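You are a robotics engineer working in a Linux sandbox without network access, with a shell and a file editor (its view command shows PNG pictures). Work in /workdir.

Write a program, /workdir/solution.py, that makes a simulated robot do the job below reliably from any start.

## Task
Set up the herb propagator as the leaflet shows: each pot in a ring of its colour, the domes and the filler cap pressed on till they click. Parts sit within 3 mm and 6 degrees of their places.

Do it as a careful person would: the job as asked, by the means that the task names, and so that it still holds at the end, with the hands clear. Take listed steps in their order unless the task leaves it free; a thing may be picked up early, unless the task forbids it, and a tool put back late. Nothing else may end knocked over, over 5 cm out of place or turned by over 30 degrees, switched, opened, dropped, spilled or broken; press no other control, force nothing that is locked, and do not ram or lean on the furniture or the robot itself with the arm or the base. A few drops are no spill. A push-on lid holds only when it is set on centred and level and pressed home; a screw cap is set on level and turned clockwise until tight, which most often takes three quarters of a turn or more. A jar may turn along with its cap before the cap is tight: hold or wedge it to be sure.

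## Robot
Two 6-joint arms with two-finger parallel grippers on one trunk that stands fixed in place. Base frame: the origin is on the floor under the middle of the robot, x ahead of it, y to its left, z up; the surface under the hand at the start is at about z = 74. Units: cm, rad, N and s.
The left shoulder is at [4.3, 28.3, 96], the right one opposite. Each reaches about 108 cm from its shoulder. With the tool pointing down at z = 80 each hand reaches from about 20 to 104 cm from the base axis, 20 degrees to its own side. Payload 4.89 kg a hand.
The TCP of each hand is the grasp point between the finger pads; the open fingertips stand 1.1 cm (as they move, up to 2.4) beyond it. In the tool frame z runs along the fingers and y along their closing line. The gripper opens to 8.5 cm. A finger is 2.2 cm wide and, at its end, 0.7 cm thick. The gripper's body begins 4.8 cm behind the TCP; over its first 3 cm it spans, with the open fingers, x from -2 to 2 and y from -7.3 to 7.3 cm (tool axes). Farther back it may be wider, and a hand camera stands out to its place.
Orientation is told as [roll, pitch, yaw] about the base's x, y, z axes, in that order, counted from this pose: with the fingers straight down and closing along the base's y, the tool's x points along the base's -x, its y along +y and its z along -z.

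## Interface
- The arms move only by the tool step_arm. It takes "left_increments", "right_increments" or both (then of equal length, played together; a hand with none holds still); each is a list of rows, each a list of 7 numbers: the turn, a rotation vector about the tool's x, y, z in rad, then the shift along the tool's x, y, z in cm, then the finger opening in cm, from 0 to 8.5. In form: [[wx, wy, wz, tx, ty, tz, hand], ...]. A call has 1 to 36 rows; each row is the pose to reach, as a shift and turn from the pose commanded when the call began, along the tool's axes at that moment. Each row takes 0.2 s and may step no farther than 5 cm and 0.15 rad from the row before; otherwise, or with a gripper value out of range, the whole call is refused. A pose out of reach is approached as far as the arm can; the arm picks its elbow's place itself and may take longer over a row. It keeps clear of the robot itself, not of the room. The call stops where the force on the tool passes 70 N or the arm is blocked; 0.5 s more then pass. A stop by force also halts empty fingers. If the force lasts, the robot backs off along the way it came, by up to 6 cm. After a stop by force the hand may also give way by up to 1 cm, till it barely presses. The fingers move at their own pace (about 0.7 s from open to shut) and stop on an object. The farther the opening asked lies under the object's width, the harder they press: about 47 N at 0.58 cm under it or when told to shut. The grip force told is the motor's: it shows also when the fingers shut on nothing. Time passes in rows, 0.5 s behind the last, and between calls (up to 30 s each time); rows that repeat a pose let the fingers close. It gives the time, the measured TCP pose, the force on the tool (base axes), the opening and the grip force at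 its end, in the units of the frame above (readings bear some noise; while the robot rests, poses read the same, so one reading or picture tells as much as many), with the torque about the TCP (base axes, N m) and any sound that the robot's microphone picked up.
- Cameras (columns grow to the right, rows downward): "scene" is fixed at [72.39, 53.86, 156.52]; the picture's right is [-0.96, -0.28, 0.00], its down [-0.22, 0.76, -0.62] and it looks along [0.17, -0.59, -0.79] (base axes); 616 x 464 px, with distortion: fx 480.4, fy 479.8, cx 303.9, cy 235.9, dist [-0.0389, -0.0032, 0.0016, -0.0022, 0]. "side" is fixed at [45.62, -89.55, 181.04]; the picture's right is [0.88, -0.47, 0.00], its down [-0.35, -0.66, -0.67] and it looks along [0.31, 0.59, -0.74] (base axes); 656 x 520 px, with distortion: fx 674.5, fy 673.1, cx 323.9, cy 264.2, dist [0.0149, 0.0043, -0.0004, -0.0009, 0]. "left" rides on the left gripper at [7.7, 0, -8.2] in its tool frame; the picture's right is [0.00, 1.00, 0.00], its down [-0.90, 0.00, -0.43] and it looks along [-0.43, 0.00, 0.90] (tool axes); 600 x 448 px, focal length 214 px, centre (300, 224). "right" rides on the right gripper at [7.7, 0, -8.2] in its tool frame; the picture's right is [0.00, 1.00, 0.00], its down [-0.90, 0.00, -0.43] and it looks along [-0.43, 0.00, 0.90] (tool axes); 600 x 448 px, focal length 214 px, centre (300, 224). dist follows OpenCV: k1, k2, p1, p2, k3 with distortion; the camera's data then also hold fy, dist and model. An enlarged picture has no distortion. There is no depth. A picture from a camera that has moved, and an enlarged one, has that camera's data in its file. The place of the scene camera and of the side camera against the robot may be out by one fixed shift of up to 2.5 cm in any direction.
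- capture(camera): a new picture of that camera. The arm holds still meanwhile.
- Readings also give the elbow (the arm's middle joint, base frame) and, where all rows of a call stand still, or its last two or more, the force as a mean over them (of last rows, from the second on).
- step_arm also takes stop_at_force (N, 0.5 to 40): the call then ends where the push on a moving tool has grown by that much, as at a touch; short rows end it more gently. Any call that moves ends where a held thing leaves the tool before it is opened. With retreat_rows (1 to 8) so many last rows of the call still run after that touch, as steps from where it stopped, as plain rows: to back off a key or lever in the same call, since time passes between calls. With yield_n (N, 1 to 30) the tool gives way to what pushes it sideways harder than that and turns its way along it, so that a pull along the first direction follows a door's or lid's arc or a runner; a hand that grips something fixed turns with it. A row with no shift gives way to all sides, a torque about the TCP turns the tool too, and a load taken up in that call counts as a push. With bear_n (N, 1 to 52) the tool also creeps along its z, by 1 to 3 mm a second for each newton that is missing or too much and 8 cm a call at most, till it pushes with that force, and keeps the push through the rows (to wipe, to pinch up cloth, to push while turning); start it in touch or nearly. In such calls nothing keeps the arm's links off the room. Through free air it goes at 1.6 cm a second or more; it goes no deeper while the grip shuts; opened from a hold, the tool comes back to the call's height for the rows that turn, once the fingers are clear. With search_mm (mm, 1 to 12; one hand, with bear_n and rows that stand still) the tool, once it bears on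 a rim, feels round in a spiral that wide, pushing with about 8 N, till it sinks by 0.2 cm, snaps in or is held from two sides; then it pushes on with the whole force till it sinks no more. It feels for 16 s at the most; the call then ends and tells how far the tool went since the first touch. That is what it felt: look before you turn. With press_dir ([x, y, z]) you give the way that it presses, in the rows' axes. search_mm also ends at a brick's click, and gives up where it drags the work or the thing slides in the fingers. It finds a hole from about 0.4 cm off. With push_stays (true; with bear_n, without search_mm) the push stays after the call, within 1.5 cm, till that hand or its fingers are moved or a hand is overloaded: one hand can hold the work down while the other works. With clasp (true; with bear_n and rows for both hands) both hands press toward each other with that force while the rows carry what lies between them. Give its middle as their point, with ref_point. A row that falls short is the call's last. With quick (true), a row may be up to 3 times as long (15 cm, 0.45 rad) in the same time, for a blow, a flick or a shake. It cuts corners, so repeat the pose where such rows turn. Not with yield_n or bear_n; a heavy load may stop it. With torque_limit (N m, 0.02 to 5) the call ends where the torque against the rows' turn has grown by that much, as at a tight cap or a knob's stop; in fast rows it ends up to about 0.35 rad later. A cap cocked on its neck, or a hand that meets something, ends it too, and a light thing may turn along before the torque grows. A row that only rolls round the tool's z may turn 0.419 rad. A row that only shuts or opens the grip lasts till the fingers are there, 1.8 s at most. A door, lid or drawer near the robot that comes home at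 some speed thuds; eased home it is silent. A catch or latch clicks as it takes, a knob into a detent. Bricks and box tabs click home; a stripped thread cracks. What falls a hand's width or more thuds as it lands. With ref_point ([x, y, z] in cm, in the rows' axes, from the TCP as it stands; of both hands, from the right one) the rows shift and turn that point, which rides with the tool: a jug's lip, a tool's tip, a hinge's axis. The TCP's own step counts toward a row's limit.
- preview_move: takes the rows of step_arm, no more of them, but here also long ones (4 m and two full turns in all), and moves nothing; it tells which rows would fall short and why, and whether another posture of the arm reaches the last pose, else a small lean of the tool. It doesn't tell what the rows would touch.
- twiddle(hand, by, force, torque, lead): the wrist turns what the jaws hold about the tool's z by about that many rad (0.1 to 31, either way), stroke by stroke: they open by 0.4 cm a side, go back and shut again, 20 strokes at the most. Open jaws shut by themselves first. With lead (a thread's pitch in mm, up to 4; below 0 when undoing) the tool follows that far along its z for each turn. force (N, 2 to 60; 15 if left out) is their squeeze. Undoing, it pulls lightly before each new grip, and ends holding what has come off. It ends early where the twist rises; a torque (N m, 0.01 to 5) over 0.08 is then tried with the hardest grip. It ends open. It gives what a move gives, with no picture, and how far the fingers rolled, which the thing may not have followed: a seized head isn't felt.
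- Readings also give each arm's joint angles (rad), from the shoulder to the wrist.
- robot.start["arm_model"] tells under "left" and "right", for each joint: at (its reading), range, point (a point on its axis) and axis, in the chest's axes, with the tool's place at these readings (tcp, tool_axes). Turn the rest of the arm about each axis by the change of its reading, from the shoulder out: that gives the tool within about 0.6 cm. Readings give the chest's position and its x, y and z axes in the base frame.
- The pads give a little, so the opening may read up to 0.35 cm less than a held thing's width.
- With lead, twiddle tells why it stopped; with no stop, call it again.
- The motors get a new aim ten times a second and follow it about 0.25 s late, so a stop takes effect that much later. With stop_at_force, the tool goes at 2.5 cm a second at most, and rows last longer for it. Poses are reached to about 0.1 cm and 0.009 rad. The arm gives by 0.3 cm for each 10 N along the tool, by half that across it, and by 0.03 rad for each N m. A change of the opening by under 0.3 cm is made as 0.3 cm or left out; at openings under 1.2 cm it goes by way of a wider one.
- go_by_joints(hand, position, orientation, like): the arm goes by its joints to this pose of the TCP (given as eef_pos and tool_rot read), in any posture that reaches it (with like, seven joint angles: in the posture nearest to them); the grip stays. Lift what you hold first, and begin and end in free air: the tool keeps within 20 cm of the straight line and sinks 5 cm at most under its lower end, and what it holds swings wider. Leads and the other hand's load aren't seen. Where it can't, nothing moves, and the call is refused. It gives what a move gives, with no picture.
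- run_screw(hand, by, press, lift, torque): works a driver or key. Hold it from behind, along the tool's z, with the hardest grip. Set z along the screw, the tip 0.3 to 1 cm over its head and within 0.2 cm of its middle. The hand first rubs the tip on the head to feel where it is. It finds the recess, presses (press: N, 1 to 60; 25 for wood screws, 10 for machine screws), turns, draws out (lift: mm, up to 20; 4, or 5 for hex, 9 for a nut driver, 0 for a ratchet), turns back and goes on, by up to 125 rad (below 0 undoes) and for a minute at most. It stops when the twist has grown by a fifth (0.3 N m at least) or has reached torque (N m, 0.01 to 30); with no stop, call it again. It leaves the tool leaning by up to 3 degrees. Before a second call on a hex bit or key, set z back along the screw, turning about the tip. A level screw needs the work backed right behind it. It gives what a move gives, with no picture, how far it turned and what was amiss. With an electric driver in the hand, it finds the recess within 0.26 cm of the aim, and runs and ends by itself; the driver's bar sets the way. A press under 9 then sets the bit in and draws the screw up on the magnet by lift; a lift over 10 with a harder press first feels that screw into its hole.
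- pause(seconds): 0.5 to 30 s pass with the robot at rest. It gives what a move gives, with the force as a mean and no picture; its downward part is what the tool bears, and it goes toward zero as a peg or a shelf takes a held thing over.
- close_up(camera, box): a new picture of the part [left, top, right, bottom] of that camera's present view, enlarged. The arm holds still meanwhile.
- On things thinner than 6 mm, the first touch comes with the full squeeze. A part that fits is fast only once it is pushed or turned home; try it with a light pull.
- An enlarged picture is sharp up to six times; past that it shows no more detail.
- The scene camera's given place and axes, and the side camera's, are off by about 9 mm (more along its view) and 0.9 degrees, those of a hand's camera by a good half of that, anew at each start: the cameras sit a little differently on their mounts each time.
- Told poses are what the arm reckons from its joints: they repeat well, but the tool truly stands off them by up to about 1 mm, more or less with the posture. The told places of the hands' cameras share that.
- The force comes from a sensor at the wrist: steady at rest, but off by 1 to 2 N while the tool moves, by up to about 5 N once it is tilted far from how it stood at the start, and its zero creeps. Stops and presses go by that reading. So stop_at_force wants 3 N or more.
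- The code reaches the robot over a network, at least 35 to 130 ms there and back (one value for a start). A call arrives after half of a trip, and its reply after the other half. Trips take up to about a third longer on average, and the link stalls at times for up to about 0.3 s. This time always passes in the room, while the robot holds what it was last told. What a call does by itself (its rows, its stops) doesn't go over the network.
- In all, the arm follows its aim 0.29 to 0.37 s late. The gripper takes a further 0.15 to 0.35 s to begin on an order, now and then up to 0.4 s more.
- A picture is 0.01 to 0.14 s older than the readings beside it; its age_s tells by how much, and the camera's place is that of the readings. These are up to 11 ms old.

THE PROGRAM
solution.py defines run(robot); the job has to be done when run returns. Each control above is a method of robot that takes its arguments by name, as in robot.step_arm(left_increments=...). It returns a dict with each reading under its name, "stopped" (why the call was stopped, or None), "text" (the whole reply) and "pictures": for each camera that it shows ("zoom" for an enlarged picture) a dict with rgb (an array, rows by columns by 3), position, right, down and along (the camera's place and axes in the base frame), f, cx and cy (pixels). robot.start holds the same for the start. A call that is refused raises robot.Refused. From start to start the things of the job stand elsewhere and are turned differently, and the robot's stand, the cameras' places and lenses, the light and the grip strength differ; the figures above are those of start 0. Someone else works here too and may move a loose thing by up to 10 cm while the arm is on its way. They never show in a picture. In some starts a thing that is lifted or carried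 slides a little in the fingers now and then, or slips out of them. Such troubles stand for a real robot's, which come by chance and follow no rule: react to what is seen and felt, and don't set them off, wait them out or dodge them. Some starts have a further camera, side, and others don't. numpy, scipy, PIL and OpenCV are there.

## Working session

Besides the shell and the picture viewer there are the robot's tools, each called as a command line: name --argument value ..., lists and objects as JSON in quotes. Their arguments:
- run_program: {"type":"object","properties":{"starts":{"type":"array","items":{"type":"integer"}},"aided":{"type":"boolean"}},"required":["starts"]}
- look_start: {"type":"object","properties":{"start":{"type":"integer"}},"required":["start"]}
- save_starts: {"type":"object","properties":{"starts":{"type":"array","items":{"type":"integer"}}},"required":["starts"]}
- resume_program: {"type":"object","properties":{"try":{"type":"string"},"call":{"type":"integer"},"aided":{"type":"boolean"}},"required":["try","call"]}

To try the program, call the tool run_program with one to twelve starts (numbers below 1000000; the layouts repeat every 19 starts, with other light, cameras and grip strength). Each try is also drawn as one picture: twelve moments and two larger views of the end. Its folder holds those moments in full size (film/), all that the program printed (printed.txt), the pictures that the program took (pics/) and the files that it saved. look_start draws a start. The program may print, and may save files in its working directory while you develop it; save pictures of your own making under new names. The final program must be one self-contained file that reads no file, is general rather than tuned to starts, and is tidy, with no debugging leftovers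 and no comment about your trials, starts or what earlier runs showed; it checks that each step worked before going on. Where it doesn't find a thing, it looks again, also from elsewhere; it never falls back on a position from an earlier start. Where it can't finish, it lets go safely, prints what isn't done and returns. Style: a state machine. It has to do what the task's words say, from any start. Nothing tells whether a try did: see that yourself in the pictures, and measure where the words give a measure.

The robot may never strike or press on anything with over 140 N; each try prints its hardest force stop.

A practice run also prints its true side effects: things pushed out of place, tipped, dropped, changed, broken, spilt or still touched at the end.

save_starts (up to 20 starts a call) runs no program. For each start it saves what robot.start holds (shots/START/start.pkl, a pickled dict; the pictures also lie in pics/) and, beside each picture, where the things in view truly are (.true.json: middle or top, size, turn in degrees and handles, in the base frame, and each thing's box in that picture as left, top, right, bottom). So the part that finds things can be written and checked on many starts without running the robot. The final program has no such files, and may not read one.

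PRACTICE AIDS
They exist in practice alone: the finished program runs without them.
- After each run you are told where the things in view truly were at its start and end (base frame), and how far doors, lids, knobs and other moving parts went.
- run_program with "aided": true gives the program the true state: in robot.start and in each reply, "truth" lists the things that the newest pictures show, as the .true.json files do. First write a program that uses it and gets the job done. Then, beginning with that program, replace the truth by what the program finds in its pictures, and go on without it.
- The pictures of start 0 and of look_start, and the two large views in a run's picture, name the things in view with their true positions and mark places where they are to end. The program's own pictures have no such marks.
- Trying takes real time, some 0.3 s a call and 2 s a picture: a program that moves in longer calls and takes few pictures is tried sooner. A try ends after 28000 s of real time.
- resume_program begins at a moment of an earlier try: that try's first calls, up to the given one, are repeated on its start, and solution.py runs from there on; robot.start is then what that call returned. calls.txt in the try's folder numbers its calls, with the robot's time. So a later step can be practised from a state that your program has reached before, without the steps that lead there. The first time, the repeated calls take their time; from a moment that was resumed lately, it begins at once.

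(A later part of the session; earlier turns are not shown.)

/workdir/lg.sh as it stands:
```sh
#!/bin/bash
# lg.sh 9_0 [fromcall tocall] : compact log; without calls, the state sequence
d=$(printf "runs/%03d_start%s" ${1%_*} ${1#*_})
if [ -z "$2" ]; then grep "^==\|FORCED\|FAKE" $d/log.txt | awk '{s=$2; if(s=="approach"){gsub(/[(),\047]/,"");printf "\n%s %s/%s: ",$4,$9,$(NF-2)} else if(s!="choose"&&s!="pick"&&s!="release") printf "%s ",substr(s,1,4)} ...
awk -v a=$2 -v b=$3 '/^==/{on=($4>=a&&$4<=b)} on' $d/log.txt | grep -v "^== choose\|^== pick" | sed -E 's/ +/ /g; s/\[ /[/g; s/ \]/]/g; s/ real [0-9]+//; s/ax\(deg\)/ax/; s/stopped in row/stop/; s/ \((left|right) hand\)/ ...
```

View /workdir/runs/032_start50/film.png

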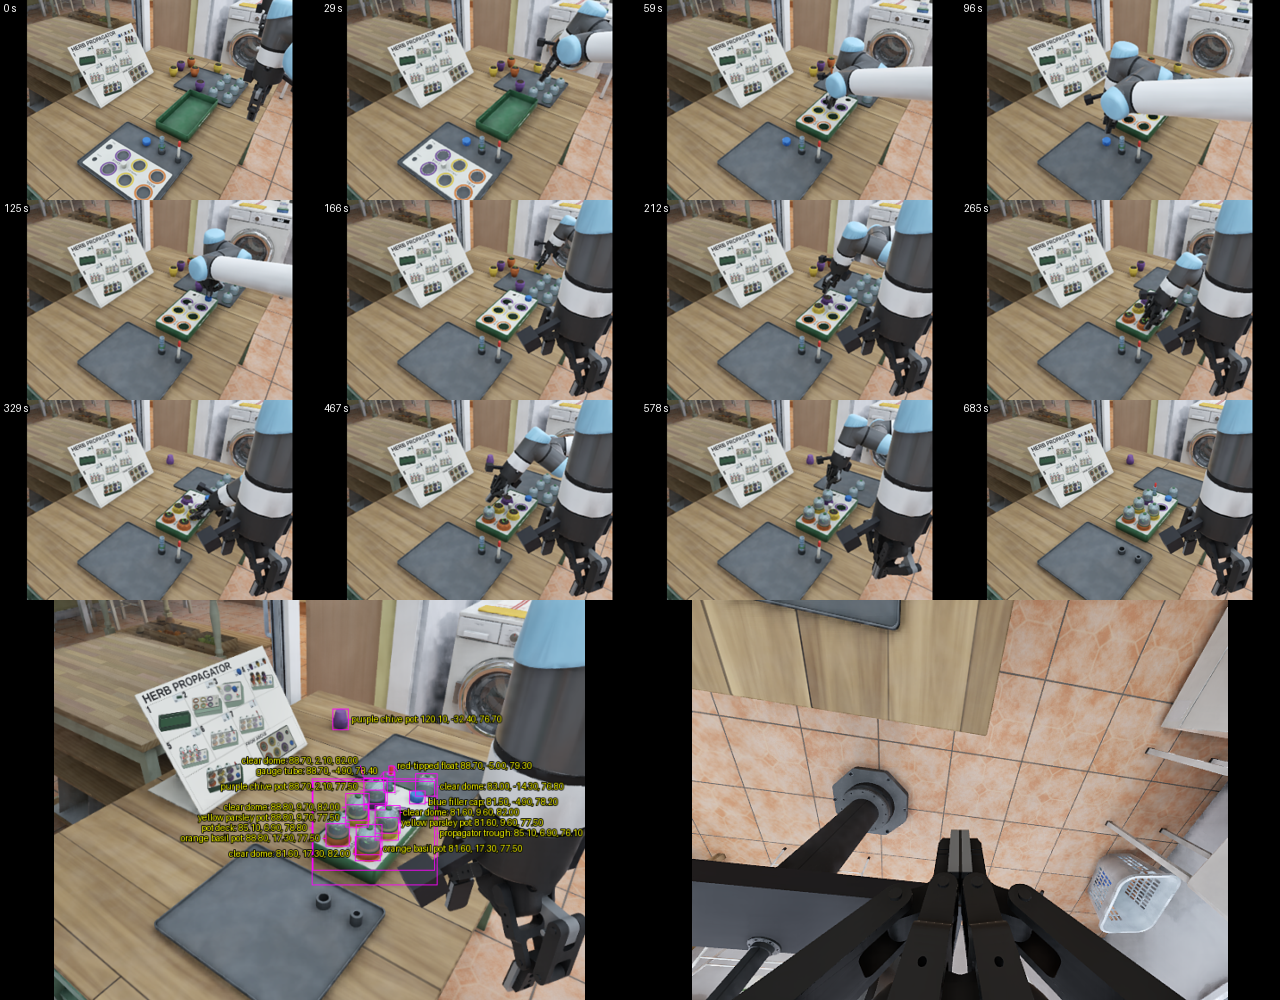

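```bash
cd /workdir && ./lg.sh 32_61 50 137 220 | grep -v "fit[0-9]* filler cap.* s0\.[0-4]" | head -110
```

```text
 fit24 orange pot p16 s0.75 [100.46 -38.82 74.32] d [-0.04 -0.07 0.] ax [0. 0] [22 22 11 23 11]/[22 23 17 23 25] ERR [0.26 -0.13 -0.08] tilt 0 
 fit25 yellow pot p16 s0.82 [110.82 -39.02 74.31] d [0.07 -0.02 0] ax [0 0.] [23 22 4 22 10]/[24 23 9 22 13] ERR [-0.18 0.18 0.31] tilt 0 
 fit26 dome p16 s0.87 [83.8 -34.98 74.31] d [0.05 0.02 0.] ax [0. 0] [48 7 0]/[48 16 0] ERR [0.1 -0.08 -0.09] tilt 0 
 fit27 dome p16 s0.83 [83.84 -43.64 74.32] d [0.09 -0.14 0.] ax [0 0] [45 15 0]/[48 18 0] ERR [0.14 -0.14 -0.08] tilt 0 
 fit28 dome p16 s0.47 [116.28 -7.84 74.31] d [0.03 -0.09 0.] ax [0 0] [28 0 0]/[48 33 0] ERR [32.58 27.06 -0.09] tilt 0 
 loose: filler cap [90.1 9.2 74.3]; gauge tube [82.9 9.2 74.3]; float [76. 9.2 74.3]; orange pot [100.5 -38.8 74.3]; yellow pot [110.8 -39. 74.3]; dome [83.8 -35. 74.3]; dome [83.8 -43.6 74.3]
 fit29 purple pot p17 s0.82 [91.02 -44.73 74.31] d [0.02 0.02 0.] ax [0. -0.1] [23 19 15 23 17]/[23 22 19 23 25] ERR [0.12 -0.23 -0.09] tilt 0 
 loose: filler cap [90.1 9.2 74.3]; gauge tube [82.9 9.2 74.3]; float [76. 9.2 74.3]; orange pot [100.5 -38.8 74.3]; yellow pot [110.8 -39. 74.3]; dome [83.8 -35. 74.3]; dome [83.8 -43.6 74.3]; purple pot [91. -44.7 74.3
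 fit30 dome p18 s0.82 [76.2 -35.03 74.31] d [-0.05 -0.03 0.] ax [0 0] [46 4 0]/[48 21 0] ERR [0.1 -0.13 -0.09] tilt 0 
 fit31 dome p18 s0.49 [115.88 -6.88 74.31] d [0.13 0.12 0.] ax [0 0.] [29 0 0]/[48 33 0] ERR [32.18 28.02 -0.09] tilt 0 
 loose: filler cap [90.1 9.2 74.3]; gauge tube [82.9 9.2 74.3]; float [76. 9.2 74.3]; orange pot [100.5 -38.8 74.3]; yellow pot [110.8 -39. 74.3]; dome [83.8 -35. 74.3]; dome [83.8 -43.6 74.3]; purple pot [91. -44.7 74.3
 fit32 dome p20 s0.51 [116.11 -7.94 74.31] d [0.11 -0.19 0.] ax [0 0] [30 0 0]/[48 34 0] ERR [32.41 26.96 -0.09] tilt 0 
== approach call 50 t 84 ('filler cap', 'in FILL', 0)
 grip right cost 2.75 pick [0. 0.4 -2.97] put [0. 0.4 1.45] [90.06 9.21 74.32] lean 0 
 #51 91s r 15rows [89.07 9.05 85.56] [0 0.4 -2.97] F [0.7, 0.3, 0.0] gap 4.53 0.0 
 #52 92s r 2rows [89.2 8.99 84.67] [0 0.4 -2.97] F [0.4, 0.1, 0.2] gap 4.53 0.1 
 fit33 filler cap p21 s0.65 [90. 9.27 74.31] d [0. 0.02 0] ax [0. 0.] [51 0 0 0]/[72 0 0 0] ERR [0. -0.03 -0.09] tilt 0 
 fit34 gauge tube p21 s0.65 [82.95 9.25 74.32] d [-0.05 0 0.] ax [0 0.] [30 25 5]/[36 31 20] ERR [-0.05 -0.05 -0.08] tilt 0 
 fit35 filler cap p22 s0.92 [90. 9.26 74.32] d [-0.01 0 0.01] ax [0. 0.] [72 0 0 0]/[72 0 0 0] ERR [0 -0.04 -0.08] tilt 0 
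== grasp call 54 t 92 ('filler cap', 'in FILL', 0)
 #55 97s r 18rows [89.1 9.16 77.94] [0. 0.41 -2.97] F [0.6, 0.9, 0.3] gap 4.53 0.1 
 #57 98s r 4rows [89.13 9.16 84.58] [0. 0.4 -2.96] F [-0.1, 0.4, -0.1] gap 4.53 0.1 
== give_up_grip call 57 t 98 ('filler cap', 'in FILL', 0)
== examine call 57 t 98 ('filler cap', 'in FILL', 0)
 clues [('filler cap', [90.0, 9.3, 75.5])]
 #58 100s r 2rows [89.11 9.14 86.5] [0. 0.41 -2.97] F [-0.1, 1.0, 0.2] gap 4.53 0.0 
 #59 104s r 17rows [53.96 -47.94 104.93] [-0.01 0 2.2] F [-0.8, -0.2, -0.2] gap 4.53 0.1 
 #60 107s l 13rows [84.47 6.38 90.81] [0.39 0.2 -1.71] F [-0.4, 0.3, 0.5] gap 8.53 0.0 
 #62 110s l 13rows [87.83 9.35 91.04] [0. 0.01 -2.9] F [-0.9, 0.5, 0.0] gap 8.53 0.1 
 #64 113s l 7rows [80.6 6.98 91.03] [0. 0.74 -2.9] F [0.4, -0.7, 0.8] gap 8.53 0.0 
 fit37 filler cap p26 s0.77 [97.32 11.65 74.76] d [-0.06 0.06 -0.2] ax [-42. -2.1] [147 0 0 0]/[184 0 0 0] ERR [0.24 0. -0.02] tilt 0 
 fit38 filler cap p26 s0.76 [97.29 11.99 74.88] d [-0.01 -0.02 -0.09] ax [-42. -15.3] [143 0 0 0]/[183 0 0 0] ERR [0.21 0.07 0.03] tilt 0 
 fit39 filler cap p26 s0.79 [97.34 11.87 74.95] d [-0.03 0.01 -0.28] ax [-44.6 -11.1] [149 0 0 0]/[183 0 0 0] ERR [0.21 0.04 0.06] tilt 0 
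 fit40 filler cap p26 s0.95 [96.24 11.54 74.38] d [0.03 0.29 -0.04] ax [-1.2 2.] [170 0 0 0]/[173 0 0 0] ERR [0.01 -0.02 -0.02] tilt 0 
 fit41 filler cap p26 s0.78 [97.33 11.61 74.79] d [0.05 0.29 -0.01] ax [-42.4 -0.4] [147 0 0 0]/[183 0 0 0] ERR [0.24 0 -0.01] tilt 0 
 fit42 filler cap p26 s0.77 [97.29 11.99 74.84] d [0.04 -0.16 -0.26] ax [-41.4 -15.3] [146 0 0 0]/[183 0 0 0] ERR [0.23 0.07 0.01] tilt 0 
 fit43 filler cap p26 s0.77 [97.29 12.02 74.9] d [0.1 -0.19 -0.04] ax [-42.1 -16.5] [146 0 0 0]/[184 0 0 0] ERR [0.21 0.07 0.04] tilt 0 
 fit44 filler cap p26 s0.74 [97.38 11.57 74.93] d [0.03 0.3 -0.95] ax [-45.8 1.] [140 0 0 0]/[183 0 0 0] ERR [0.22 -0.01 0.05] tilt 0 
 fit45 filler cap p26 s0.95 [96.21 11.59 74.38] d [0.02 -0.03 -0.01] ax [0 0.] [167 0 0 0]/[169 0 0 0] ERR [0.01 -0.01 -0.02] tilt 0 
== make_room call 65 t 113 None
== fetch_rake call 65 t 113 None
== nudge call 65 t 113 None
 #66 128s l 36rows [95.98 9.17 88.4] [-0.4 0.3 1.59] F [0.4, -0.8, 0.4] gap 0.0 30.7 
 #67 130s l 7rows [98.27 9.53 87.83] [0. 0.5 2.36] F [-0.5, -0.4, 1.0] gap 0.0 30.8 
 #68 132s l 5rows [98.34 9.47 84.68] [0. 0.5 2.36] F [-0.1, -0.3, 1.1] gap 0.0 31.1 
 #69 133s l 1rows [98.34 9.47 84.7] [0. 0.5 2.36] F [0.2, -0.1, 0.8] gap 0.0 30.4 
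 #70 137s l 17rows [98.33 9.51 77.54] [0 0.5 2.35] F [0.4, -0.2, 0.9] gap 0.0 31.0 
 #71 141s l 17rows [94.1 13.71 77.53] [0 0.5 2.35] F [0.2, -0.8, 0.8] gap 0.0 29.1 
 #72 143s l 3rows [94.91 12.83 77.51] [0 0.5 2.35] F [0.2, -0.4, -0.2] gap 0.0 30.8 
== lost call 72 t 143 None
 #73 144s l 3rows [94.92 12.83 81.48] [0 0.5 2.35] F [0.4, -0.6, 0.4] gap 0.0 30.9 
== hunt call 73 t 144 None
 #74 146s l 4rows [94.93 12.94 86.59] [0 0.5 2.35] F [0.8, -0.6, 0.3] gap 0.0 30.5 
 #75 153s l 36rows [88.98 11. 92.56] [0.26 0.29 -2.23] F [0.2, -0.3, 0.3] gap 8.47 0.1 
 #76 156s l 6rows [88.22 10.77 93.34] [0.01 0.4 -2.84] F [0.2, -0.1, 0.1] gap 8.47 0.1 
 fit46 gauge tube p31 s0.74 [82.89 9.21 74.31] d [-0.06 -0.04 0] ax [0. 0.] [30 27 19]/[42 30 25] ERR [-0.11 -0.09 -0.09] tilt 0 
== examine call 81 t 156 None
 clues [('filler cap', [92.5, 15.5, 76.5]), ('filler cap', [92.5, 15.5, 76.5])]
 #82 159s l 10rows [87.24 12.21 91.03] [0.4 0.2 -1.62] F [0.1, -0.8, 1.0] gap 8.47 0.0 
 #84 162s l 13rows [89.37 15.66 91.02] [0. 0. -2.83] F [0.0, 0.4, -0.2] gap 8.47 0.1 
 #86 164s l 7rows [83.29 12.49 90.94] [0 0.75 -2.83] F [0.1, -0.5, 1.2] gap 8.47 0.2 
 fit47 filler cap p34 s0.96 [92.61 15.44 74.44] d [-0.01 0.02 0.] ax [-2.9 -0.4] [213 0 0 0]/[216 0 0 0] ERR [-0.05 -0.06 0.03] tilt 0 
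 fit48 filler cap p34 s0.96 [92.61 15.44 74.43] d [0. 0. 0.] ax [-3. -0.4] [214 0 0 0]/[216 0 0 0] ERR [-0.05 -0.06 0.03] tilt 0 
 fit49 filler cap p34 s0.60 [92.84 14.29 76.65] d [-0.03 -0.01 -0.02] ax [-12.1 47.1] [122 19 0 0]/[162 68 0 0] ERR [-0.02 -0.22 0.41] tilt 0 
 fit50 filler cap p34 s0.55 [92.6 14.28 76.61] d [-0.03 0.01 0.02] ax [-1.9 48.4] [102 27 0 0]/[162 67 0 0] ERR [-0.04 -0.21 0.37] tilt 0 
 fit51 filler cap p34 s0.56 [91.2 15.73 76.26] d [-0.01 -0.07 -0.01] ax [55.7 -12.] [96 40 0 0]/[162 74 0 0] ERR [-0.24 -0.03 0.54] tilt 0 
 fit52 filler cap p34 s0.54 [91.19 15.7 76.27] d [0 -0.05 0] ax [56. -10.9] [91 39 0 0]/[162 74 0 0] ERR [-0.24 -0.02 0.54] tilt 0 
 fit53 filler cap p34 s0.56 [91.17 15.44 76.21] d [0 -0.03 0.01] ax [57. 0.2] [95 41 0 0]/[162 73 0 0] ERR [-0.23 -0.06 0.5] tilt 0 
 fit54 filler cap p34 s0.54 [91.83 16.46 76.26] d [0.03 0.02 0.02] ax [31.3 -44.6] [93 33 0 0]/[162 67 0 0] ERR [-0.12 0.02 0.29] tilt 0 
 fit55 filler cap p34 s0.95 [92.55 15.43 74.41] d [0.06 0.01 -0.02] ax [0 0.] [210 0 0 0]/[216 0 0 0] ERR [-0.05 -0.07 0.01] tilt 0 
== make_room call 87 t 164 None
== fetch_rake call 87 t 164 None
== nudge call 87 t 164 None
 #88 180s l 36rows [93.6 12.71 88.18] [-0.22 0.11 1.72] F [-0.1, 0.0, 0.2] gap 0.0 26.9 
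 #89 182s l 7rows [95.24 12.82 87.7] [0.01 0.2 2.45] F [-0.4, -0.2, 0.0] gap 0.0 27.1 
 #90 184s l 5rows [95.24 12.81 84.6] [0 0.2 2.44] F [0.4, -0.2, 0.6] gap 0.0 27.7 
 #91 185s l 1rows [95.23 12.81 84.6] [0 0.2 2.44] F [0.3, -0.3, 0.6] gap 0.0 26.9 
 #92 190s l 17rows [95.23 12.8 77.56] [0 0.2 2.44] F [0.5, 0.1, 1.3] gap 0.0 27.2 
 #93 194s l 17rows [91.01 17.06 77.53] [-0.01 0.2 2.44] F [0.3, -0.4, 0.4] gap 0.0 27.4 
 #94 195s l 3rows [91.81 16.23 77.53] [-0.01 0.2 2.44] F [0.1, -0.1, 0.8] gap 0.0 27.4 
== lost call 94 t 195 None
 #95 196s l 3rows [91.83 16.22 81.49] [-0.01 0.2 2.44] F [-0.3, -1.2, -0.3] gap 0.0 27.0 
== hunt call 95 t 196 None
 #96 198s l 4rows [91.86 16.25 88.82] [-0.01 0.2 2.44] F [0.2, -0.2, -0.5] gap 0.0 27.3 
 #97 206s l 36rows [85.8 14.19 92.98] [0.19 0.32 -2.31] F [0.2, -0.2, 0.6] gap 8.53 0.1 
 #98 208s l 5rows [85.14 14.05 93.35] [0 0.4 -2.82] F [0.7, 0.2, 0.5] gap 8.53 0.0 
 fit56 gauge tube p39 s0.62 [82.93 9.19 74.31] d [-0.02 -0.06 0] ax [0 0.] [22 22 6]/[35 24 15] ERR [-0.07 -0.11 -0.09] tilt 0 
 fit57 float p39 s0.81 [75.94 9.2 74.33] d [-0.03 0.02 0.] ax [0. 0.] [48 43]/[48 58] ERR [-0.06 -0.1 -0.02] tilt 0 
== examine call 103 t 208 None
 clues [('filler cap', [89.0, 18.5, 76.5]), ('filler cap', [89.0, 18.5, 76.5])]
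 #104 211s l 10rows [83.87 15.02 91.] [0.4 0.2 -1.61] F [0.5, -0.2, 1.2] gap 8.53 0.0 
 #106 214s l 13rows [87.78 18.16 91.01] [0. 0. -2.81] F [-0.7, 0.1, 0.1] gap 8.53 0.0 
 #108 216s l 7rows [79.8 15.3 91.07] [0 0.75 -2.81] F [0.4, -0.1, 1.5] gap 8.53 0.0 
 fit58 filler cap p42 s0.67 [88.31 18.61 74.85] d [0.15 -0.2 -0.28] ax [29.6 0.4] [141 7 0 0]/[182 34 0 0] ERR [-0.17 -0.08 0.28] tilt 0 
 fit59 filler cap p42 s0.58 [87.69 18.59 76.2] d [0. 0. 0.01] ax [57. 1.5] [99 40 0 0]/[162 72 0 0] ERR [-0.21 -0.08 0.47] tilt 0 
 fit60 filler cap p42 s0.68 [88.43 18.27 74.81] d [0.1 0.25 -0.35] ax [24.5 13.8] [145 4 0 0]/[184 30 0 0] ERR [-0.16 -0.14 0.25] tilt 0 
 fit61 filler cap p42 s0.71 [88.45 18.32 74.75] d [-0.03 0.38 -0.21] ax [23. 11.7] [152 1 0 0]/[185 26 0 0] ERR [-0.17 -0.14 0.22] tilt 0 
 fit62 filler cap p42 s0.61 [87.71 18.85 76.17] d [-0.02 -0.04 0.02] ax [56.1 -10.4] [103 44 0 0]/[162 72 0 0] ERR [-0.22 -0.06 0.46] tilt 0 
 fit63 filler cap p42 s0.76 [89.59 18.94 74.75] d [0.04 -0.46 -0.28] ax [-22.2 -11.8] [162 4 0 0]/[201 12 0 0] ERR [0.02 0 0.23] tilt 0 
 fit64 filler cap p42 s0.56 [89.44 17.5 76.69] d [-0.01 0 0.01] ax [-16.3 45.2] [115 16 0 0]/[162 67 0 0] ERR [0. -0.25 0.44] tilt 0 
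 fit65 filler cap p42 s0.56 [88.65 19.78 76.35] d [0.01 0. -0.03] ax [18.3 -49.6] [103 28 0 0]/[161 66 0 0] ERR [-0.07 0.04 0.29] tilt 0 
 fit66 filler cap p42 s0.94 [89.05 18.62 74.45] d [0.39 0.17 -0.06] ax [0 0] [209 0 0 0]/[216 0 0 0] ERR [-0.05 -0.08 0.05] tilt 0 
== make_room call 109 t 216 None
== fetch_rake call 109 t 216 None
== nudge call 109 t 216 None
 #110 229s l 9rows [91.73 21.22 87.72] [0. 0.2 -2.35] F [-0.6, -0.4, 0.6] gap 0.0 31.2 
 #111 231s l 5rows [91.69 21.35 84.47] [0. 0.2 -2.36] F [0.0, -0.1, 0.6] gap 0.0 30.3 
 #112 232s l 1rows [91.69 21.35 84.48] [0. 0.2 -2.36] F [0.1, 0.1, 0.7] gap 0.0 30.6 
 #113 236s l 17rows [91.74 21.21 77.6] [0. 0.2 -2.36] F [-0.2, -0.2, 0.2] gap 0.0 30.9 
 #114 240s l 17rows [87.48 16.96 77.59] [0. 0.2 -2.36] F [0.3, 0.3, 0.5] gap 0.0 30.3 
```

```bash
cd /workdir && cat h9.py; echo ------; cat h10.py; echo -----; cat g10.py; ls shots | tr '\n' ' '; nproc
```

```text
# h9.py N : offline rake planning for a standing pot at growing distances
exec(open('g8.py').read().split("if __name__")[0])
for n in map(int,sys.argv[1:]):
  for y in (-5,-20,-45):
    o=''
    for R in (109,110.8,112,113,114):
        j=world(n); j.arms[1].camera.calibrated=True; t=time.time(); j.seats[0].filled=j.seats[0].pose
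        j.loose=[p for p in j.loose if p.model in (DOME,TUBE,FLOAT)]
        b=j.arms[1].base; j.part=Part(POTS['orange'],place(b[0]+np.sqrt(R*R-(y-b[1])**2),y,74)); j.loose.append(j.part); far=j.part
        s=j.fetch_rake().__name__
        if s=='approach':
            P=j.base@j.seat.pose; inw=unit((b-far.middle)*[1,1,0]); a=np.arctan2(np.cross(inw,P.axes[:,0])[2],inw@P.axes[:,0])
            T=P@j.grip.spin@j.grip.tool
            o+=' | R%.0f a%.2f c%.1f p%.1f sl%.0f %.0fs'%(R,a,j.grip.cost,np.arcsin(-j.grip.tool.axes[2,0]),180-np.degrees(T.lean),time.time()-t)
        else: o+=' | R%.0f none %.0fs'%(R,time.time()-t)
    print(n,y,[p.pose.at[:2].round() for p in j.loose if p.model is FLOAT],o,flush=True)
------
# h10.py SEED N : a dome thrown into a pocket between the pots; is there a plan?
exec(open('g8.py').read().split("if __name__")[0])
rng=np.random.default_rng(int(sys.argv[1])); res=[]
for it in range(int(sys.argv[2])):
    n=15 if it==0 else int(rng.integers(19)); j=world(n); j.arms[1].camera.calibrated=True; t=time.time()
    for s in j.seats[:8]: s.filled=s.target; s.clicked=True; j.loose.remove(next(p for p in j.loose if p.model is s.model))
    j.loose.remove(next(p for p in j.loose if p.model is DOME)); nd=0
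    if it==0:
        j.base=place(85.52,1.98,77.73,np.radians(-90.17)); z=np.array([-.534,-.215,0]); z[2]=-np.sqrt(1-z@z)
        q=Pose(np.array([86.34,9.36,82.02]),Rotation.align_vectors([z],[UP])[0].as_matrix()); lean=145
    else:
        nd=int(rng.choice((0,0,1,2,3)))
        for s in sorted(j.seats[8:14],key=lambda s:-np.linalg.norm((j.base.point(s.pose.at)-j.arms[1].base)[:2]))[:nd]:
            s.filled=s.target; s.clicked=True; j.loose.remove(next(p for p in j.loose if p.model is DOME))
        S=DOME.edges; S=np.vstack([S,lathe((2.39,2.6),(1.7,4.0),count=24)]); obs=[o for o in j.built() if not(o.is_round and abs(o.half[0]-1.5)<.01)]
        lean=rng.choice((0,20,100,120,145,145,160,180)); ax=turn(rng.uniform(0,6.28)*UP)@turn([0,np.radians(lean),0]); cx=rng.choice((-6.6,-6.6,1.0,9.5)); best=None
        for _ in range(25):
            q=Pose(j.base.point([cx,0,9])+np.r_[rng.normal(size=2)*.6,0]-ax@[0,0,2.2],ax)
            for _ in range(40):
                d=min(o.distance(q.point(S)).min() for o in obs)
                if d<.03: break
                q=q.shifted(-d*UP)
            if best is None or q.at[2]<best.at[2]: best=q
        q=best
    part=Part(DOME,q); j.loose.append(part); seat=next(s for s in j.present_step if not j.blocked(s,part)) if any(not j.blocked(s,part) for s in j.present_step) else None
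    w=[len(waist_grips(a,DOME,j.part_site(part))) for a in j.arms] if lean>30 else '-'
    g=seat and j.plan(part,seat); res.append(bool(g))
    print(n,'domes',nd,'lean',lean,j.base.local(part.middle).round(1),'waist',w,'NOSEAT' if not seat else ('OK%s %.1f'%('h'*bool(g.next_grip),g.cost) if g else 'none'),'%.0fs'%(time.time()-t),flush=True)
print(np.mean(res))
-----
exec(open('g8.py').read().split("if __name__")[0])
for n in range(19):
    j=world(n); out=''; j.loose=[]
    j.seats[0].filled=j.seats[0].target
    for step in j.steps[1:]:
        for s in step:
            for o in step: o.filled=o.target if o is not s else None
            r=''
            for a in j.arms:
                goal=j.base@s.target
                if s.model in POTS.values(): goal=goal.shifted(.6*UP)
                ok=[p for p in PITCHES if np.isfinite(spin_costs(a,goal,pinch(s.model,p),hand_points(s.model.width,s.model.width+FINGER_PLAY),j.obstacles(s.under),j.floor)[0]).any()]
                r+='%d%d'%(ok[0]*10,min(ok[-1]*10,9)) if ok else '--'
            out+=r+' '
        for o in step: o.filled=o.target
        out+='| '
    print(n,j.base.at[:2],out,flush=True)
0 1 10 11 12 13 14 15 16 17 18 2 3 4 5 6 7 8 9 2
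```

```bash
cd /workdir && sed -n 1,330p src/a_vision.py
```

```text
"""Set up the herb propagator in the leaflet's order.

Deck into the trough, filler cap, six pots, six domes, gauge tube, float. The hand cameras
are calibrated on the deck's rings, and every part is found by fitting its outlines to
pictures: where it stands, how it sits in the fingers, and where it has ended up.
Units are cm, rad and N.
"""
import re
from dataclasses import dataclass, field
from functools import lru_cache

import cv2
import numpy as np
from scipy import ndimage
from scipy.spatial.transform import Rotation

UP = np.array([0.0, 0.0, 1.0])
TOOL_DOWN = np.diag([-1.0, 1.0, -1.0])
TABLE_ABOUT = 74.0
TRAY_HEIGHT = 0.4


# ---------------------------------------------------------------- geometry

def unit(vector):
    return vector / np.linalg.norm(vector, axis=-1, keepdims=True)


def flat_distance(a, b):
    return np.linalg.norm((a - b)[..., :2], axis=-1)


def wrap(angle):
    return (angle + np.pi) % (2 * np.pi) - np.pi


def ramp(value, zero, one):
    return np.clip((value - zero) / (one - zero), 0, 1)


def turn(vector):
    return Rotation.from_rotvec(vector).as_matrix()


def turn_vector(matrix):
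    return Rotation.from_matrix(matrix).as_rotvec()


def tool_axes(roll_pitch_yaw):
    return Rotation.from_euler("xyz", roll_pitch_yaw).as_matrix() @ TOOL_DOWN


def tilted_axes(about_x, about_y, spin):
    return turn([about_x, about_y, 0]) @ turn(spin * UP) @ TOOL_DOWN


@dataclass
class Pose:
    at: np.ndarray
    axes: np.ndarray = field(default_factory=lambda: np.eye(3))

    def __matmul__(self, other):
        return Pose(self.point(other.at), self.axes @ other.axes)

    def point(self, local):
        return np.asarray(local, float) @ self.axes.T + self.at

    def local(self, point):
        return (point - self.at) @ self.axes

    def inverse(self):
        return Pose(-self.at @ self.axes, self.axes.T)

    def shifted(self, shift):
        return Pose(self.at + shift, self.axes)

    @property
    def axis(self):
        return self.axes[:, 2]

    @property
    def lean(self):
        return np.arccos(np.clip(self.axes[2, 2], -1, 1))

    @property
    def yaw(self):
        return np.arctan2(self.axes[1, 0], self.axes[0, 0])


def place(x, y, z, yaw=0.0):
    return Pose(np.array([x, y, z], float), turn(yaw * UP))


@dataclass
class Solid:
    """A box, or a cylinder along its z, about the middle of its pose."""
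    pose: Pose
    half: np.ndarray
    is_round: bool = False

    def placed(self, pose):
        return Solid(pose @ self.pose, self.half, self.is_round)

    @property
    def top(self):
        return self.pose.at[2] + np.abs(self.pose.axes[2]) @ self.half

    def distance(self, points):
        p = self.pose.local(points)
        if self.is_round:
            over = np.stack([np.hypot(p[..., 0], p[..., 1]), np.abs(p[..., 2])], -1) - self.half[1:]
        else:
            over = np.abs(p) - self.half
        return np.linalg.norm(np.maximum(over, 0), axis=-1) + np.minimum(over.max(-1), 0)

    def crossed(self, eye, points, margin=0.0, beyond=False):
        """Which sight lines pass through the solid before (or also beyond) their points."""
        start, way, half = self.pose.local(eye), (points - eye) @ self.pose.axes + 1e-9, self.half + margin
        low, high = (-half - start) / way, (half - start) / way
        near, far = np.minimum(low, high).max(1), np.maximum(low, high).min(1)
        if self.is_round:
            square = (way[:, :2] ** 2).sum(1)
            middle = -(way[:, :2] @ start[:2]) / square
            spread = np.sqrt(np.maximum(middle ** 2 - (start[:2] @ start[:2] - half[0] ** 2) / square, 0))
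            near, far = np.maximum(near, middle - spread), np.minimum(far, middle + spread)
        return (near < far) & (far > 0) & (beyond | (near < 1))

    def surface(self, spacing):
        """Points on the edges and faces."""
        counts = np.ceil(2 * self.half / spacing).astype(int) + 1
        if self.is_round:
            heights = np.linspace(-self.half[2], self.half[2], counts[2])
            points = lathe(*[(self.half[0], z) for z in heights], count=max(6, 3 * counts[0]))
        else:
            grid = np.stack(np.meshgrid(*[np.linspace(-1, 1, n) for n in counts]), -1).reshape(-1, 3)
            points = grid[np.abs(grid).max(1) == 1] * self.half
        return self.pose.point(points)


def cylinder(radius, low, high, x=0.0, y=0.0):
    return Solid(place(x, y, (low + high) / 2), np.array([radius, radius, (high - low) / 2]), True)


def block(length, width, low, high, x=0.0, y=0.0):
    return Solid(place(x, y, (low + high) / 2), np.array([length, width, high - low]) / 2)


def lathe(*profile, x=0.0, y=0.0, count=72):
    angle = np.arange(count) * 2 * np.pi / count
    return np.vstack([np.column_stack([x + r * np.cos(angle), y + r * np.sin(angle), np.full(count, z)])
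                      for r, z in profile])


def rounded_plate(length, width, radius, *heights):
    corner = lathe(*[(radius, z) for z in heights], count=26)
    return corner + np.sign(corner) * [length / 2 - radius, width / 2 - radius, 0]


# ---------------------------------------------------------------- the hand

CAMERA_SLANT = np.arcsin(0.43)
CAMERA_MOUNT = Pose(np.array([7.683, 0.0, -8.155]),
                    turn([0, -CAMERA_SLANT, 0]) @ np.array([[0.0, -1, 0], [1, 0, 0], [0, 0, 1]]))
PAD_HALF_WIDTH = 1.1


def fingertip(gap):
    """How far the fingertips stand beyond the TCP; they swing on a four-bar link."""
    return np.sqrt(5.75 ** 2 - (gap / 2 - 0.57) ** 2) - 3.3


def finger_solids(gap):
    """The fingers, their links and the palm in the tool frame."""
    half, tip = gap / 2, fingertip(gap)
    elbow = (5.9 + 0.15 * half, -6.5 - 0.6 * half)
    links = [((half + 0.38, tip), (half + 0.38, tip - 3.8), 0.36, PAD_HALF_WIDTH),
             ((half + 0.7, tip - 0.9), (half + 0.95, tip - 3.8), 0.4, 0.8),
             ((half + 0.1, tip - 4.45), (half + 3.1, tip - 5.15), 0.65, 1.35),
             ((1.2, -8.2), (half + 0.8, tip - 3.95), 0.65, 1.95),
             ((half + 2.3, tip - 4.9), elbow, 0.6, 1.3),
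             ((3.0, -8.35), elbow, 0.7, 1.3)]
    solids = [block(3.2, 4.8, -8.0, -4.8), block(6.6, 7.6, -14.0, -6.8)]
    for start, end, thick, wide in links:
        for side in (1, -1):
            a, b = np.array([0, side * start[0], start[1]]), np.array([0, side * end[0], end[1]])
            along = unit(b - a)
            axes = np.column_stack([[1, 0, 0], along, np.cross([1, 0, 0], along)])
            solids.append(Solid(Pose((a + b) / 2, axes), np.array([wide, np.linalg.norm(b - a) / 2, thick])))
    return solids


# ---------------------------------------------------------------- the parts

NEAR, FAR = -1, 1
ALL_ROUND, ABOVE, HIGH, LOW = (-1, 1), (0, 1), (0.3, 1), (-1, 0.3)


@dataclass
class Outline:
    """The convex outline of some points, with the colours on its two sides.

    It counts only where it lies clear of the solids in apart, only while the sine of the camera's
    elevation over the part is within facing, and with side set only on its half near to or far
    from the camera. worth is how much it speaks against the part when it doesn't show.
    """
    points: np.ndarray
    inside: str
    outside: str = None
    apart: tuple = ()
    facing: tuple = ALL_ROUND
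    side: int = 0
    count: int = 48
    worth: float = 1.0

    def faces(self, elevation_sine):
        return self.facing[0] <= elevation_sine <= self.facing[1]


@dataclass
class Marks:
    """What gives a part away in a top view: (colour, weight, x, y) at one height, blurred."""
    height: float
    blur: float
    points: list
    yaws: tuple = (0.0,)


def ring_of(colour, weight, radius):
    return [(colour, weight / 8, x, y) for x, y, _ in lathe((radius, 0), count=8)]


def spot(colour, height, radius):
    return Marks(height, 0.25, ring_of(colour, 1, 0.6 * radius) + ring_of(colour, -1, 1.5 * radius + 0.9))


@dataclass(eq=False)
class Model:
    """A kind of part, with its z along its axis.

    band is the stretch of the axis that the pads may hold, width the part's width there and
    squeeze how much narrower the fingers are told to go; a fallen part is taken by its waist.
    In its place it reaches down by depth into what takes it; it is lowered till it touches or
    is only shy above home.
    """
    name: str
    outlines: list
    solids: list
    marks: Marks
    band: tuple = (0.0, 0.0)
    width: float = 0.0
    squeeze: float = 1.0
    depth: float = 0.0
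    waist: float = None
    grip_x: float = 0.0
    clicks: bool = False
    shy: float = -0.8

    @property
    def points(self):
        return self.surface(3.0)

    @property
    def colour(self):
        return self.outlines[0].inside

    @property
    def height(self):
        return self.points[:, 2].max()

    @property
    def edges(self):
        return np.vstack([outline.points for outline in self.outlines])

    def surface(self, spacing):
        return np.vstack([solid.surface(spacing) for solid in self.solids])

    def placed(self, pose):
        return [solid.placed(pose) for solid in self.solids]

    def middle(self, pose):
        return pose.point([0, 0, self.height / 2])


RINGS = [(colour, x, y) for colour, x in (("orange", -10.4), ("yellow", -2.8), ("purple", 4.8)) for y in (3.6, -3.6)]
FILL, LEVEL = (11.8, -3.6), (11.8, 3.6)
DECK_THICKNESS = 0.4
LEDGE_HEIGHT = 3.8


def trough_model():
    """The trough's frame is that of the deck on its ledges."""
    outline = Outline(rounded_plate(29.1, 15.1, 0.8, 0.1 - LEDGE_HEIGHT, 0.3), "green", count=200)
    walls = [block(29.2, 0.3, -LEDGE_HEIGHT, 0.4, y=y) for y in (7.45, -7.45)]
    walls += [block(0.3, 15.2, -LEDGE_HEIGHT, 0.4, x=x) for x in (14.45, -14.45)]
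    marks = [("green", weight / 26, x, y) for weight, margin in ((1, -1.5), (-1, 2.5))
             for x, y, _ in rounded_plate(29.2 + 2 * margin, 15.2 + 2 * margin, 5.0, 0)]
    return Model("trough", [outline], walls, Marks(-1.5, 1.0, marks, np.radians(np.arange(-180, 0, 4))))


def deck_model():
    knob = cylinder(1.0, 0, 2.5, x=1.0)
    outlines = [Outline(lathe((2.9, 0), x=x, y=y), colour, "pale", (knob,), ABOVE) for colour, x, y in RINGS]
    outlines += [Outline(lathe((radius, 0), x=x, y=y), "darker", "pale", (), ABOVE, NEAR, 24)
                 for radius, (x, y) in ((1.3, FILL), (0.9, LEVEL))]
    outlines.append(Outline(rounded_plate(28.4, 14.4, 0.5, 0.0), "lighter", None, (), ABOVE, FAR, 120))
    marks = [(colour, 2.5, x, y) for colour, x, y in RINGS]
    marks += [("pale", 0.2, x, y) for x, y in ((-6.6, 0), (1, 0), (8.6, 0), (12, 0), (9.2, 5.5), (9.2, -5.5))]
    return Model("deck", outlines, [block(28.4, 14.4, -DECK_THICKNESS, 0), knob],
                 Marks(0, 2.3, marks, np.radians(np.arange(-180, 180, 4))),
                 band=(0.45, 2.4), width=2.0, depth=0.8, grip_x=1.0)


def pot_model(colour):
    body, collar, neck = cylinder(1.9, 0, 3.0), cylinder(2.4, 3.0, 4.8), cylinder(2.1, 4.8, 5.4)
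    outlines = [Outline(lathe((1.55, 0.0), (2.1, 3.0)), colour, apart=(collar,)),
                Outline(lathe((2.4, 3.0), (2.39, 4.76)), colour, apart=(body, neck), worth=0.5),
                Outline(lathe((2.15, 5.0), (2.0, 5.4)), colour, apart=(collar,)),
                Outline(lathe((1.9, 5.39)), "soil", colour, (), ABOVE, NEAR),
                Outline(lathe((1.9, 5.26)), "soil", colour, (), ABOVE, FAR)]
    marks = Marks(5.2, 0.25, ring_of(colour, 1.2, 2.15) + ring_of("soil", 1, 1.3) + ring_of(colour, -0.5, 4.0))
    return Model(colour + " pot", outlines, [body, collar, neck, cylinder(1.5, 5.4, 6.6)], marks,
                 band=(3.25, 4.8), width=4.8, squeeze=0.3, depth=3.0, waist=3.9)


def dome_model():
    wall, top, knob = cylinder(2.4, 0.3, 3.0), cylinder(1.8, 3.0, 4.2), cylinder(0.62, 4.2, 4.8)
    rim = lathe((2.39, 0.0), (2.39, 0.27))
    outlines = [Outline(lathe((0.64, 4.4), (0.64, 4.75), (0.6, 4.8)), "green", facing=ABOVE),
                Outline(rim, "green", None, (wall, top), HIGH, count=72, worth=0.15),
                Outline(rim, "any green", facing=LOW, count=72)]
```

```bash
cd /workdir && cat g8.py; sed -n 330,375p src/a_vision.py; grep -l "give_up_grip" runs/0{22,27,28,29,30,31,32}*/log.txt
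```

```text
exec(open('src/a_vision.py').read()+open('src/b_arm.py').read()+open('src/c_job.py').read())
import pickle,glob,json,time,sys
np.set_printoptions(precision=2,suppress=True,linewidth=190)
class Rb: pass
def tool_angles(axes): return Rotation.from_matrix(axes @ TOOL_DOWN).as_euler("xyz")
def world(n):
    r=Rb(); r.start=pickle.load(open(f'shots/{n}/start.pkl','rb')); j=Job(r); T={}
    for f in glob.glob(f'shots/{n}/pics/*.true.json'):
        for t in json.load(open(f))['things']: T[t['name'],tuple(t['centre'])]=t
    for t in T.values():
        nm=t['name']; x,y,_=t['centre']; z=t['foot_top_z'][0]; yaw=np.radians(t['yaw'])
        if 'trough' in nm: j.base=place(x,y,z+3.8,yaw)
        elif 'deck' in nm: j.loose.append(Part(DECK,place(x,y,z+.4,yaw)))
        else: j.loose.append(Part(POTS[nm.split()[0]] if nm.endswith('pot') else DOME if 'dome' in nm else CAP if 'cap' in nm else TUBE if 'tube' in nm else FLOAT,place(x,y,z)))
    d=[p.pose.at for p in j.loose if p.model is DOME]
    if len(d)==5:
        d=np.array(d); d=d[np.lexsort((d[:,1],d[:,0]>d[:,0].mean()))]; j.loose.append(Part(DOME,Pose(d[2]+d[0]-d[3])))
    j.arms[0].camera.calibrated=True; j.searches=1
    return j
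def room(j,arm,pose,model,obs):
    pts=pose.point(hand_points(model.width,model.width+FINGER_PLAY)); J=arm.posture(pose).joints
    return min([9]+[s.distance(pts).min() for s in obs]),min([9]+[s.distance(J).min()-WRIST_RADIUS for s in obs])
if __name__=='__main__':
  for n in map(int,sys.argv[1:]):
    j=world(n); print('==',n,j.base.at)
    while True:
        t=time.time(); j.rounds=0; s=j.choose(); s=(s() if s.__name__=='pick' else s).__name__
        if s=='calibrate_other': j.arms[1].camera.calibrated=True; continue
        if s!='approach': print(s); break
        g=j.grip; a=g.arm; pk=j.part.pose@g.tool; pt=j.base@j.seat.target@g.spin@g.tool; m=j.part.model
        print(f'{m.name:11s}{j.seat.where[-18:]:19s}{a.side[0]} {j.part.pose.at[:2]} cost {g.cost:.2f} pitch {tool_angles(pk.axes)[1]:.1f} rolls {a.posture(pk).roll:.2f} {a.posture(pt).roll:.2f} str {a.posture(pk).stretch:.1f} {a.posture(pt).stretch:.1f}',np.array(room(j,a,pk,m,j.obstacles(j.part,j.seats[0]))),np.array(room(j,a,pt,m,j.obstacles(j.part,j.seat.under,j.seats[0])+[DECK.solids[1].placed(j.base)]*(m is not DECK))),f'{time.time()-t:.1f}s')
        j.loose.remove(j.part); j.seat.filled=j.seat.target; j.seat.clicked=True; j.arm=a
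        a.reading={**a.reading,a.side+'_eef_pos':pt.at,a.side+'_tool_rot':tool_angles(pt.axes)}
                Outline(rim, "any green", facing=LOW, count=72)]
    return Model("dome", outlines, [cylinder(2.45, 0, 3.0), top, knob], spot("green", 4.7, 0.62),
                 band=(0.65, 2.7), width=4.85, squeeze=0.4, depth=0.6, waist=1.5, clicks=True, shy=0.7)


def cap_model():
    plug, head = cylinder(1.17, 0, 0.8), cylinder(1.6, 0.8, 2.4)
    outlines = [Outline(lathe((1.59, 0.8), (1.59, 2.1), (1.4, 2.4)), "blue", None, (plug,), (-0.6, 1), count=72),
                Outline(lathe((1.17, 0.0), (1.17, 0.8)), "blue", apart=(head,)),
                Outline(lathe((1.57, 0.8)), "blue", None, (plug,), (-1, -0.6)),
                Outline(lathe((1.15, 0.0)), "blue", "blue", facing=(-1, -0.6))]
    return Model("filler cap", outlines, [plug, head], spot("blue", 2.0, 1.5),
                 band=(1.1, 2.35), width=3.2, depth=0.8, waist=1.3, clicks=True)


def tube_model():
    lower, flange, upper = cylinder(0.83, 0, 3.2), cylinder(1.25, 3.2, 3.65), cylinder(0.83, 3.65, 7.6)
    outlines = [Outline(lathe((1.25, 3.2), (1.25, 3.7)), "green", apart=(upper,)),
                Outline(lathe((0.85, 3.65), (0.85, 7.6)), "glass", apart=(flange,)),
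                Outline(lathe((0.85, 0.0), (0.85, 3.2)), "glass", apart=(flange, upper))]
    marks = Marks(3.5, 0.25, ring_of("green", 1.4, 1.05) + ring_of("green", -1, 2.6))
    return Model("gauge tube", outlines, [lower, flange, upper], marks,
                 band=(5.4, 7.5), width=1.65, depth=3.2, waist=1.6)


def float_model():
    shaft, tip = cylinder(0.5, 0, 7.9), cylinder(0.5, 7.9, 9.9)
    outlines = [Outline(lathe((0.48, 7.9), (0.48, 9.7), (0.36, 9.9)), "red"),
                Outline(lathe((0.48, 0.0), (0.48, 7.9)), "grey", apart=(tip,), count=72)]
    return Model("float", outlines, [shaft, tip], spot("red", 9.0, 0.5),
                 band=(8.1, 9.75), width=1.0, depth=7.8, waist=4.5)


TROUGH, DECK, DOME = trough_model(), deck_model(), dome_model()
CAP, TUBE, FLOAT = cap_model(), tube_model(), float_model()
POTS = {colour: pot_model(colour) for colour in ("orange", "yellow", "purple")}


# ---------------------------------------------------------------- pictures

HUES = {"orange": (21, 14, 0.42), "yellow": (53, 11, 0.42), "purple": (272, 28, 0.25), "blue": (214, 16, 0.5),
        "green": (145, 27, 0.24), "any green": (124, 44, 0.22), "red": (357, 13, 0.48), "glass": (205, 28, 0.12)}
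GAMMA = 2.2


def to_hsv(rgb):
runs/022_start36/log.txt
runs/027_start40/log.txt
runs/027_start41/log.txt
runs/027_start42/log.txt
runs/027_start43/log.txt
runs/027_start44/log.txt
runs/027_start45/log.txt
runs/028_start46/log.txt
runs/028_start47/log.txt
runs/028_start49/log.txt
runs/028_start50/log.txt
runs/028_start53/log.txt
runs/030_start4811/log.txt
runs/030_start67/log.txt
runs/030_start70/log.txt
runs/030_start90210/log.txt
runs/032_start48/log.txt
runs/032_start51/log.txt
runs/032_start61/log.txtgrep: runs/029*/log.txt: No such file or directory
```

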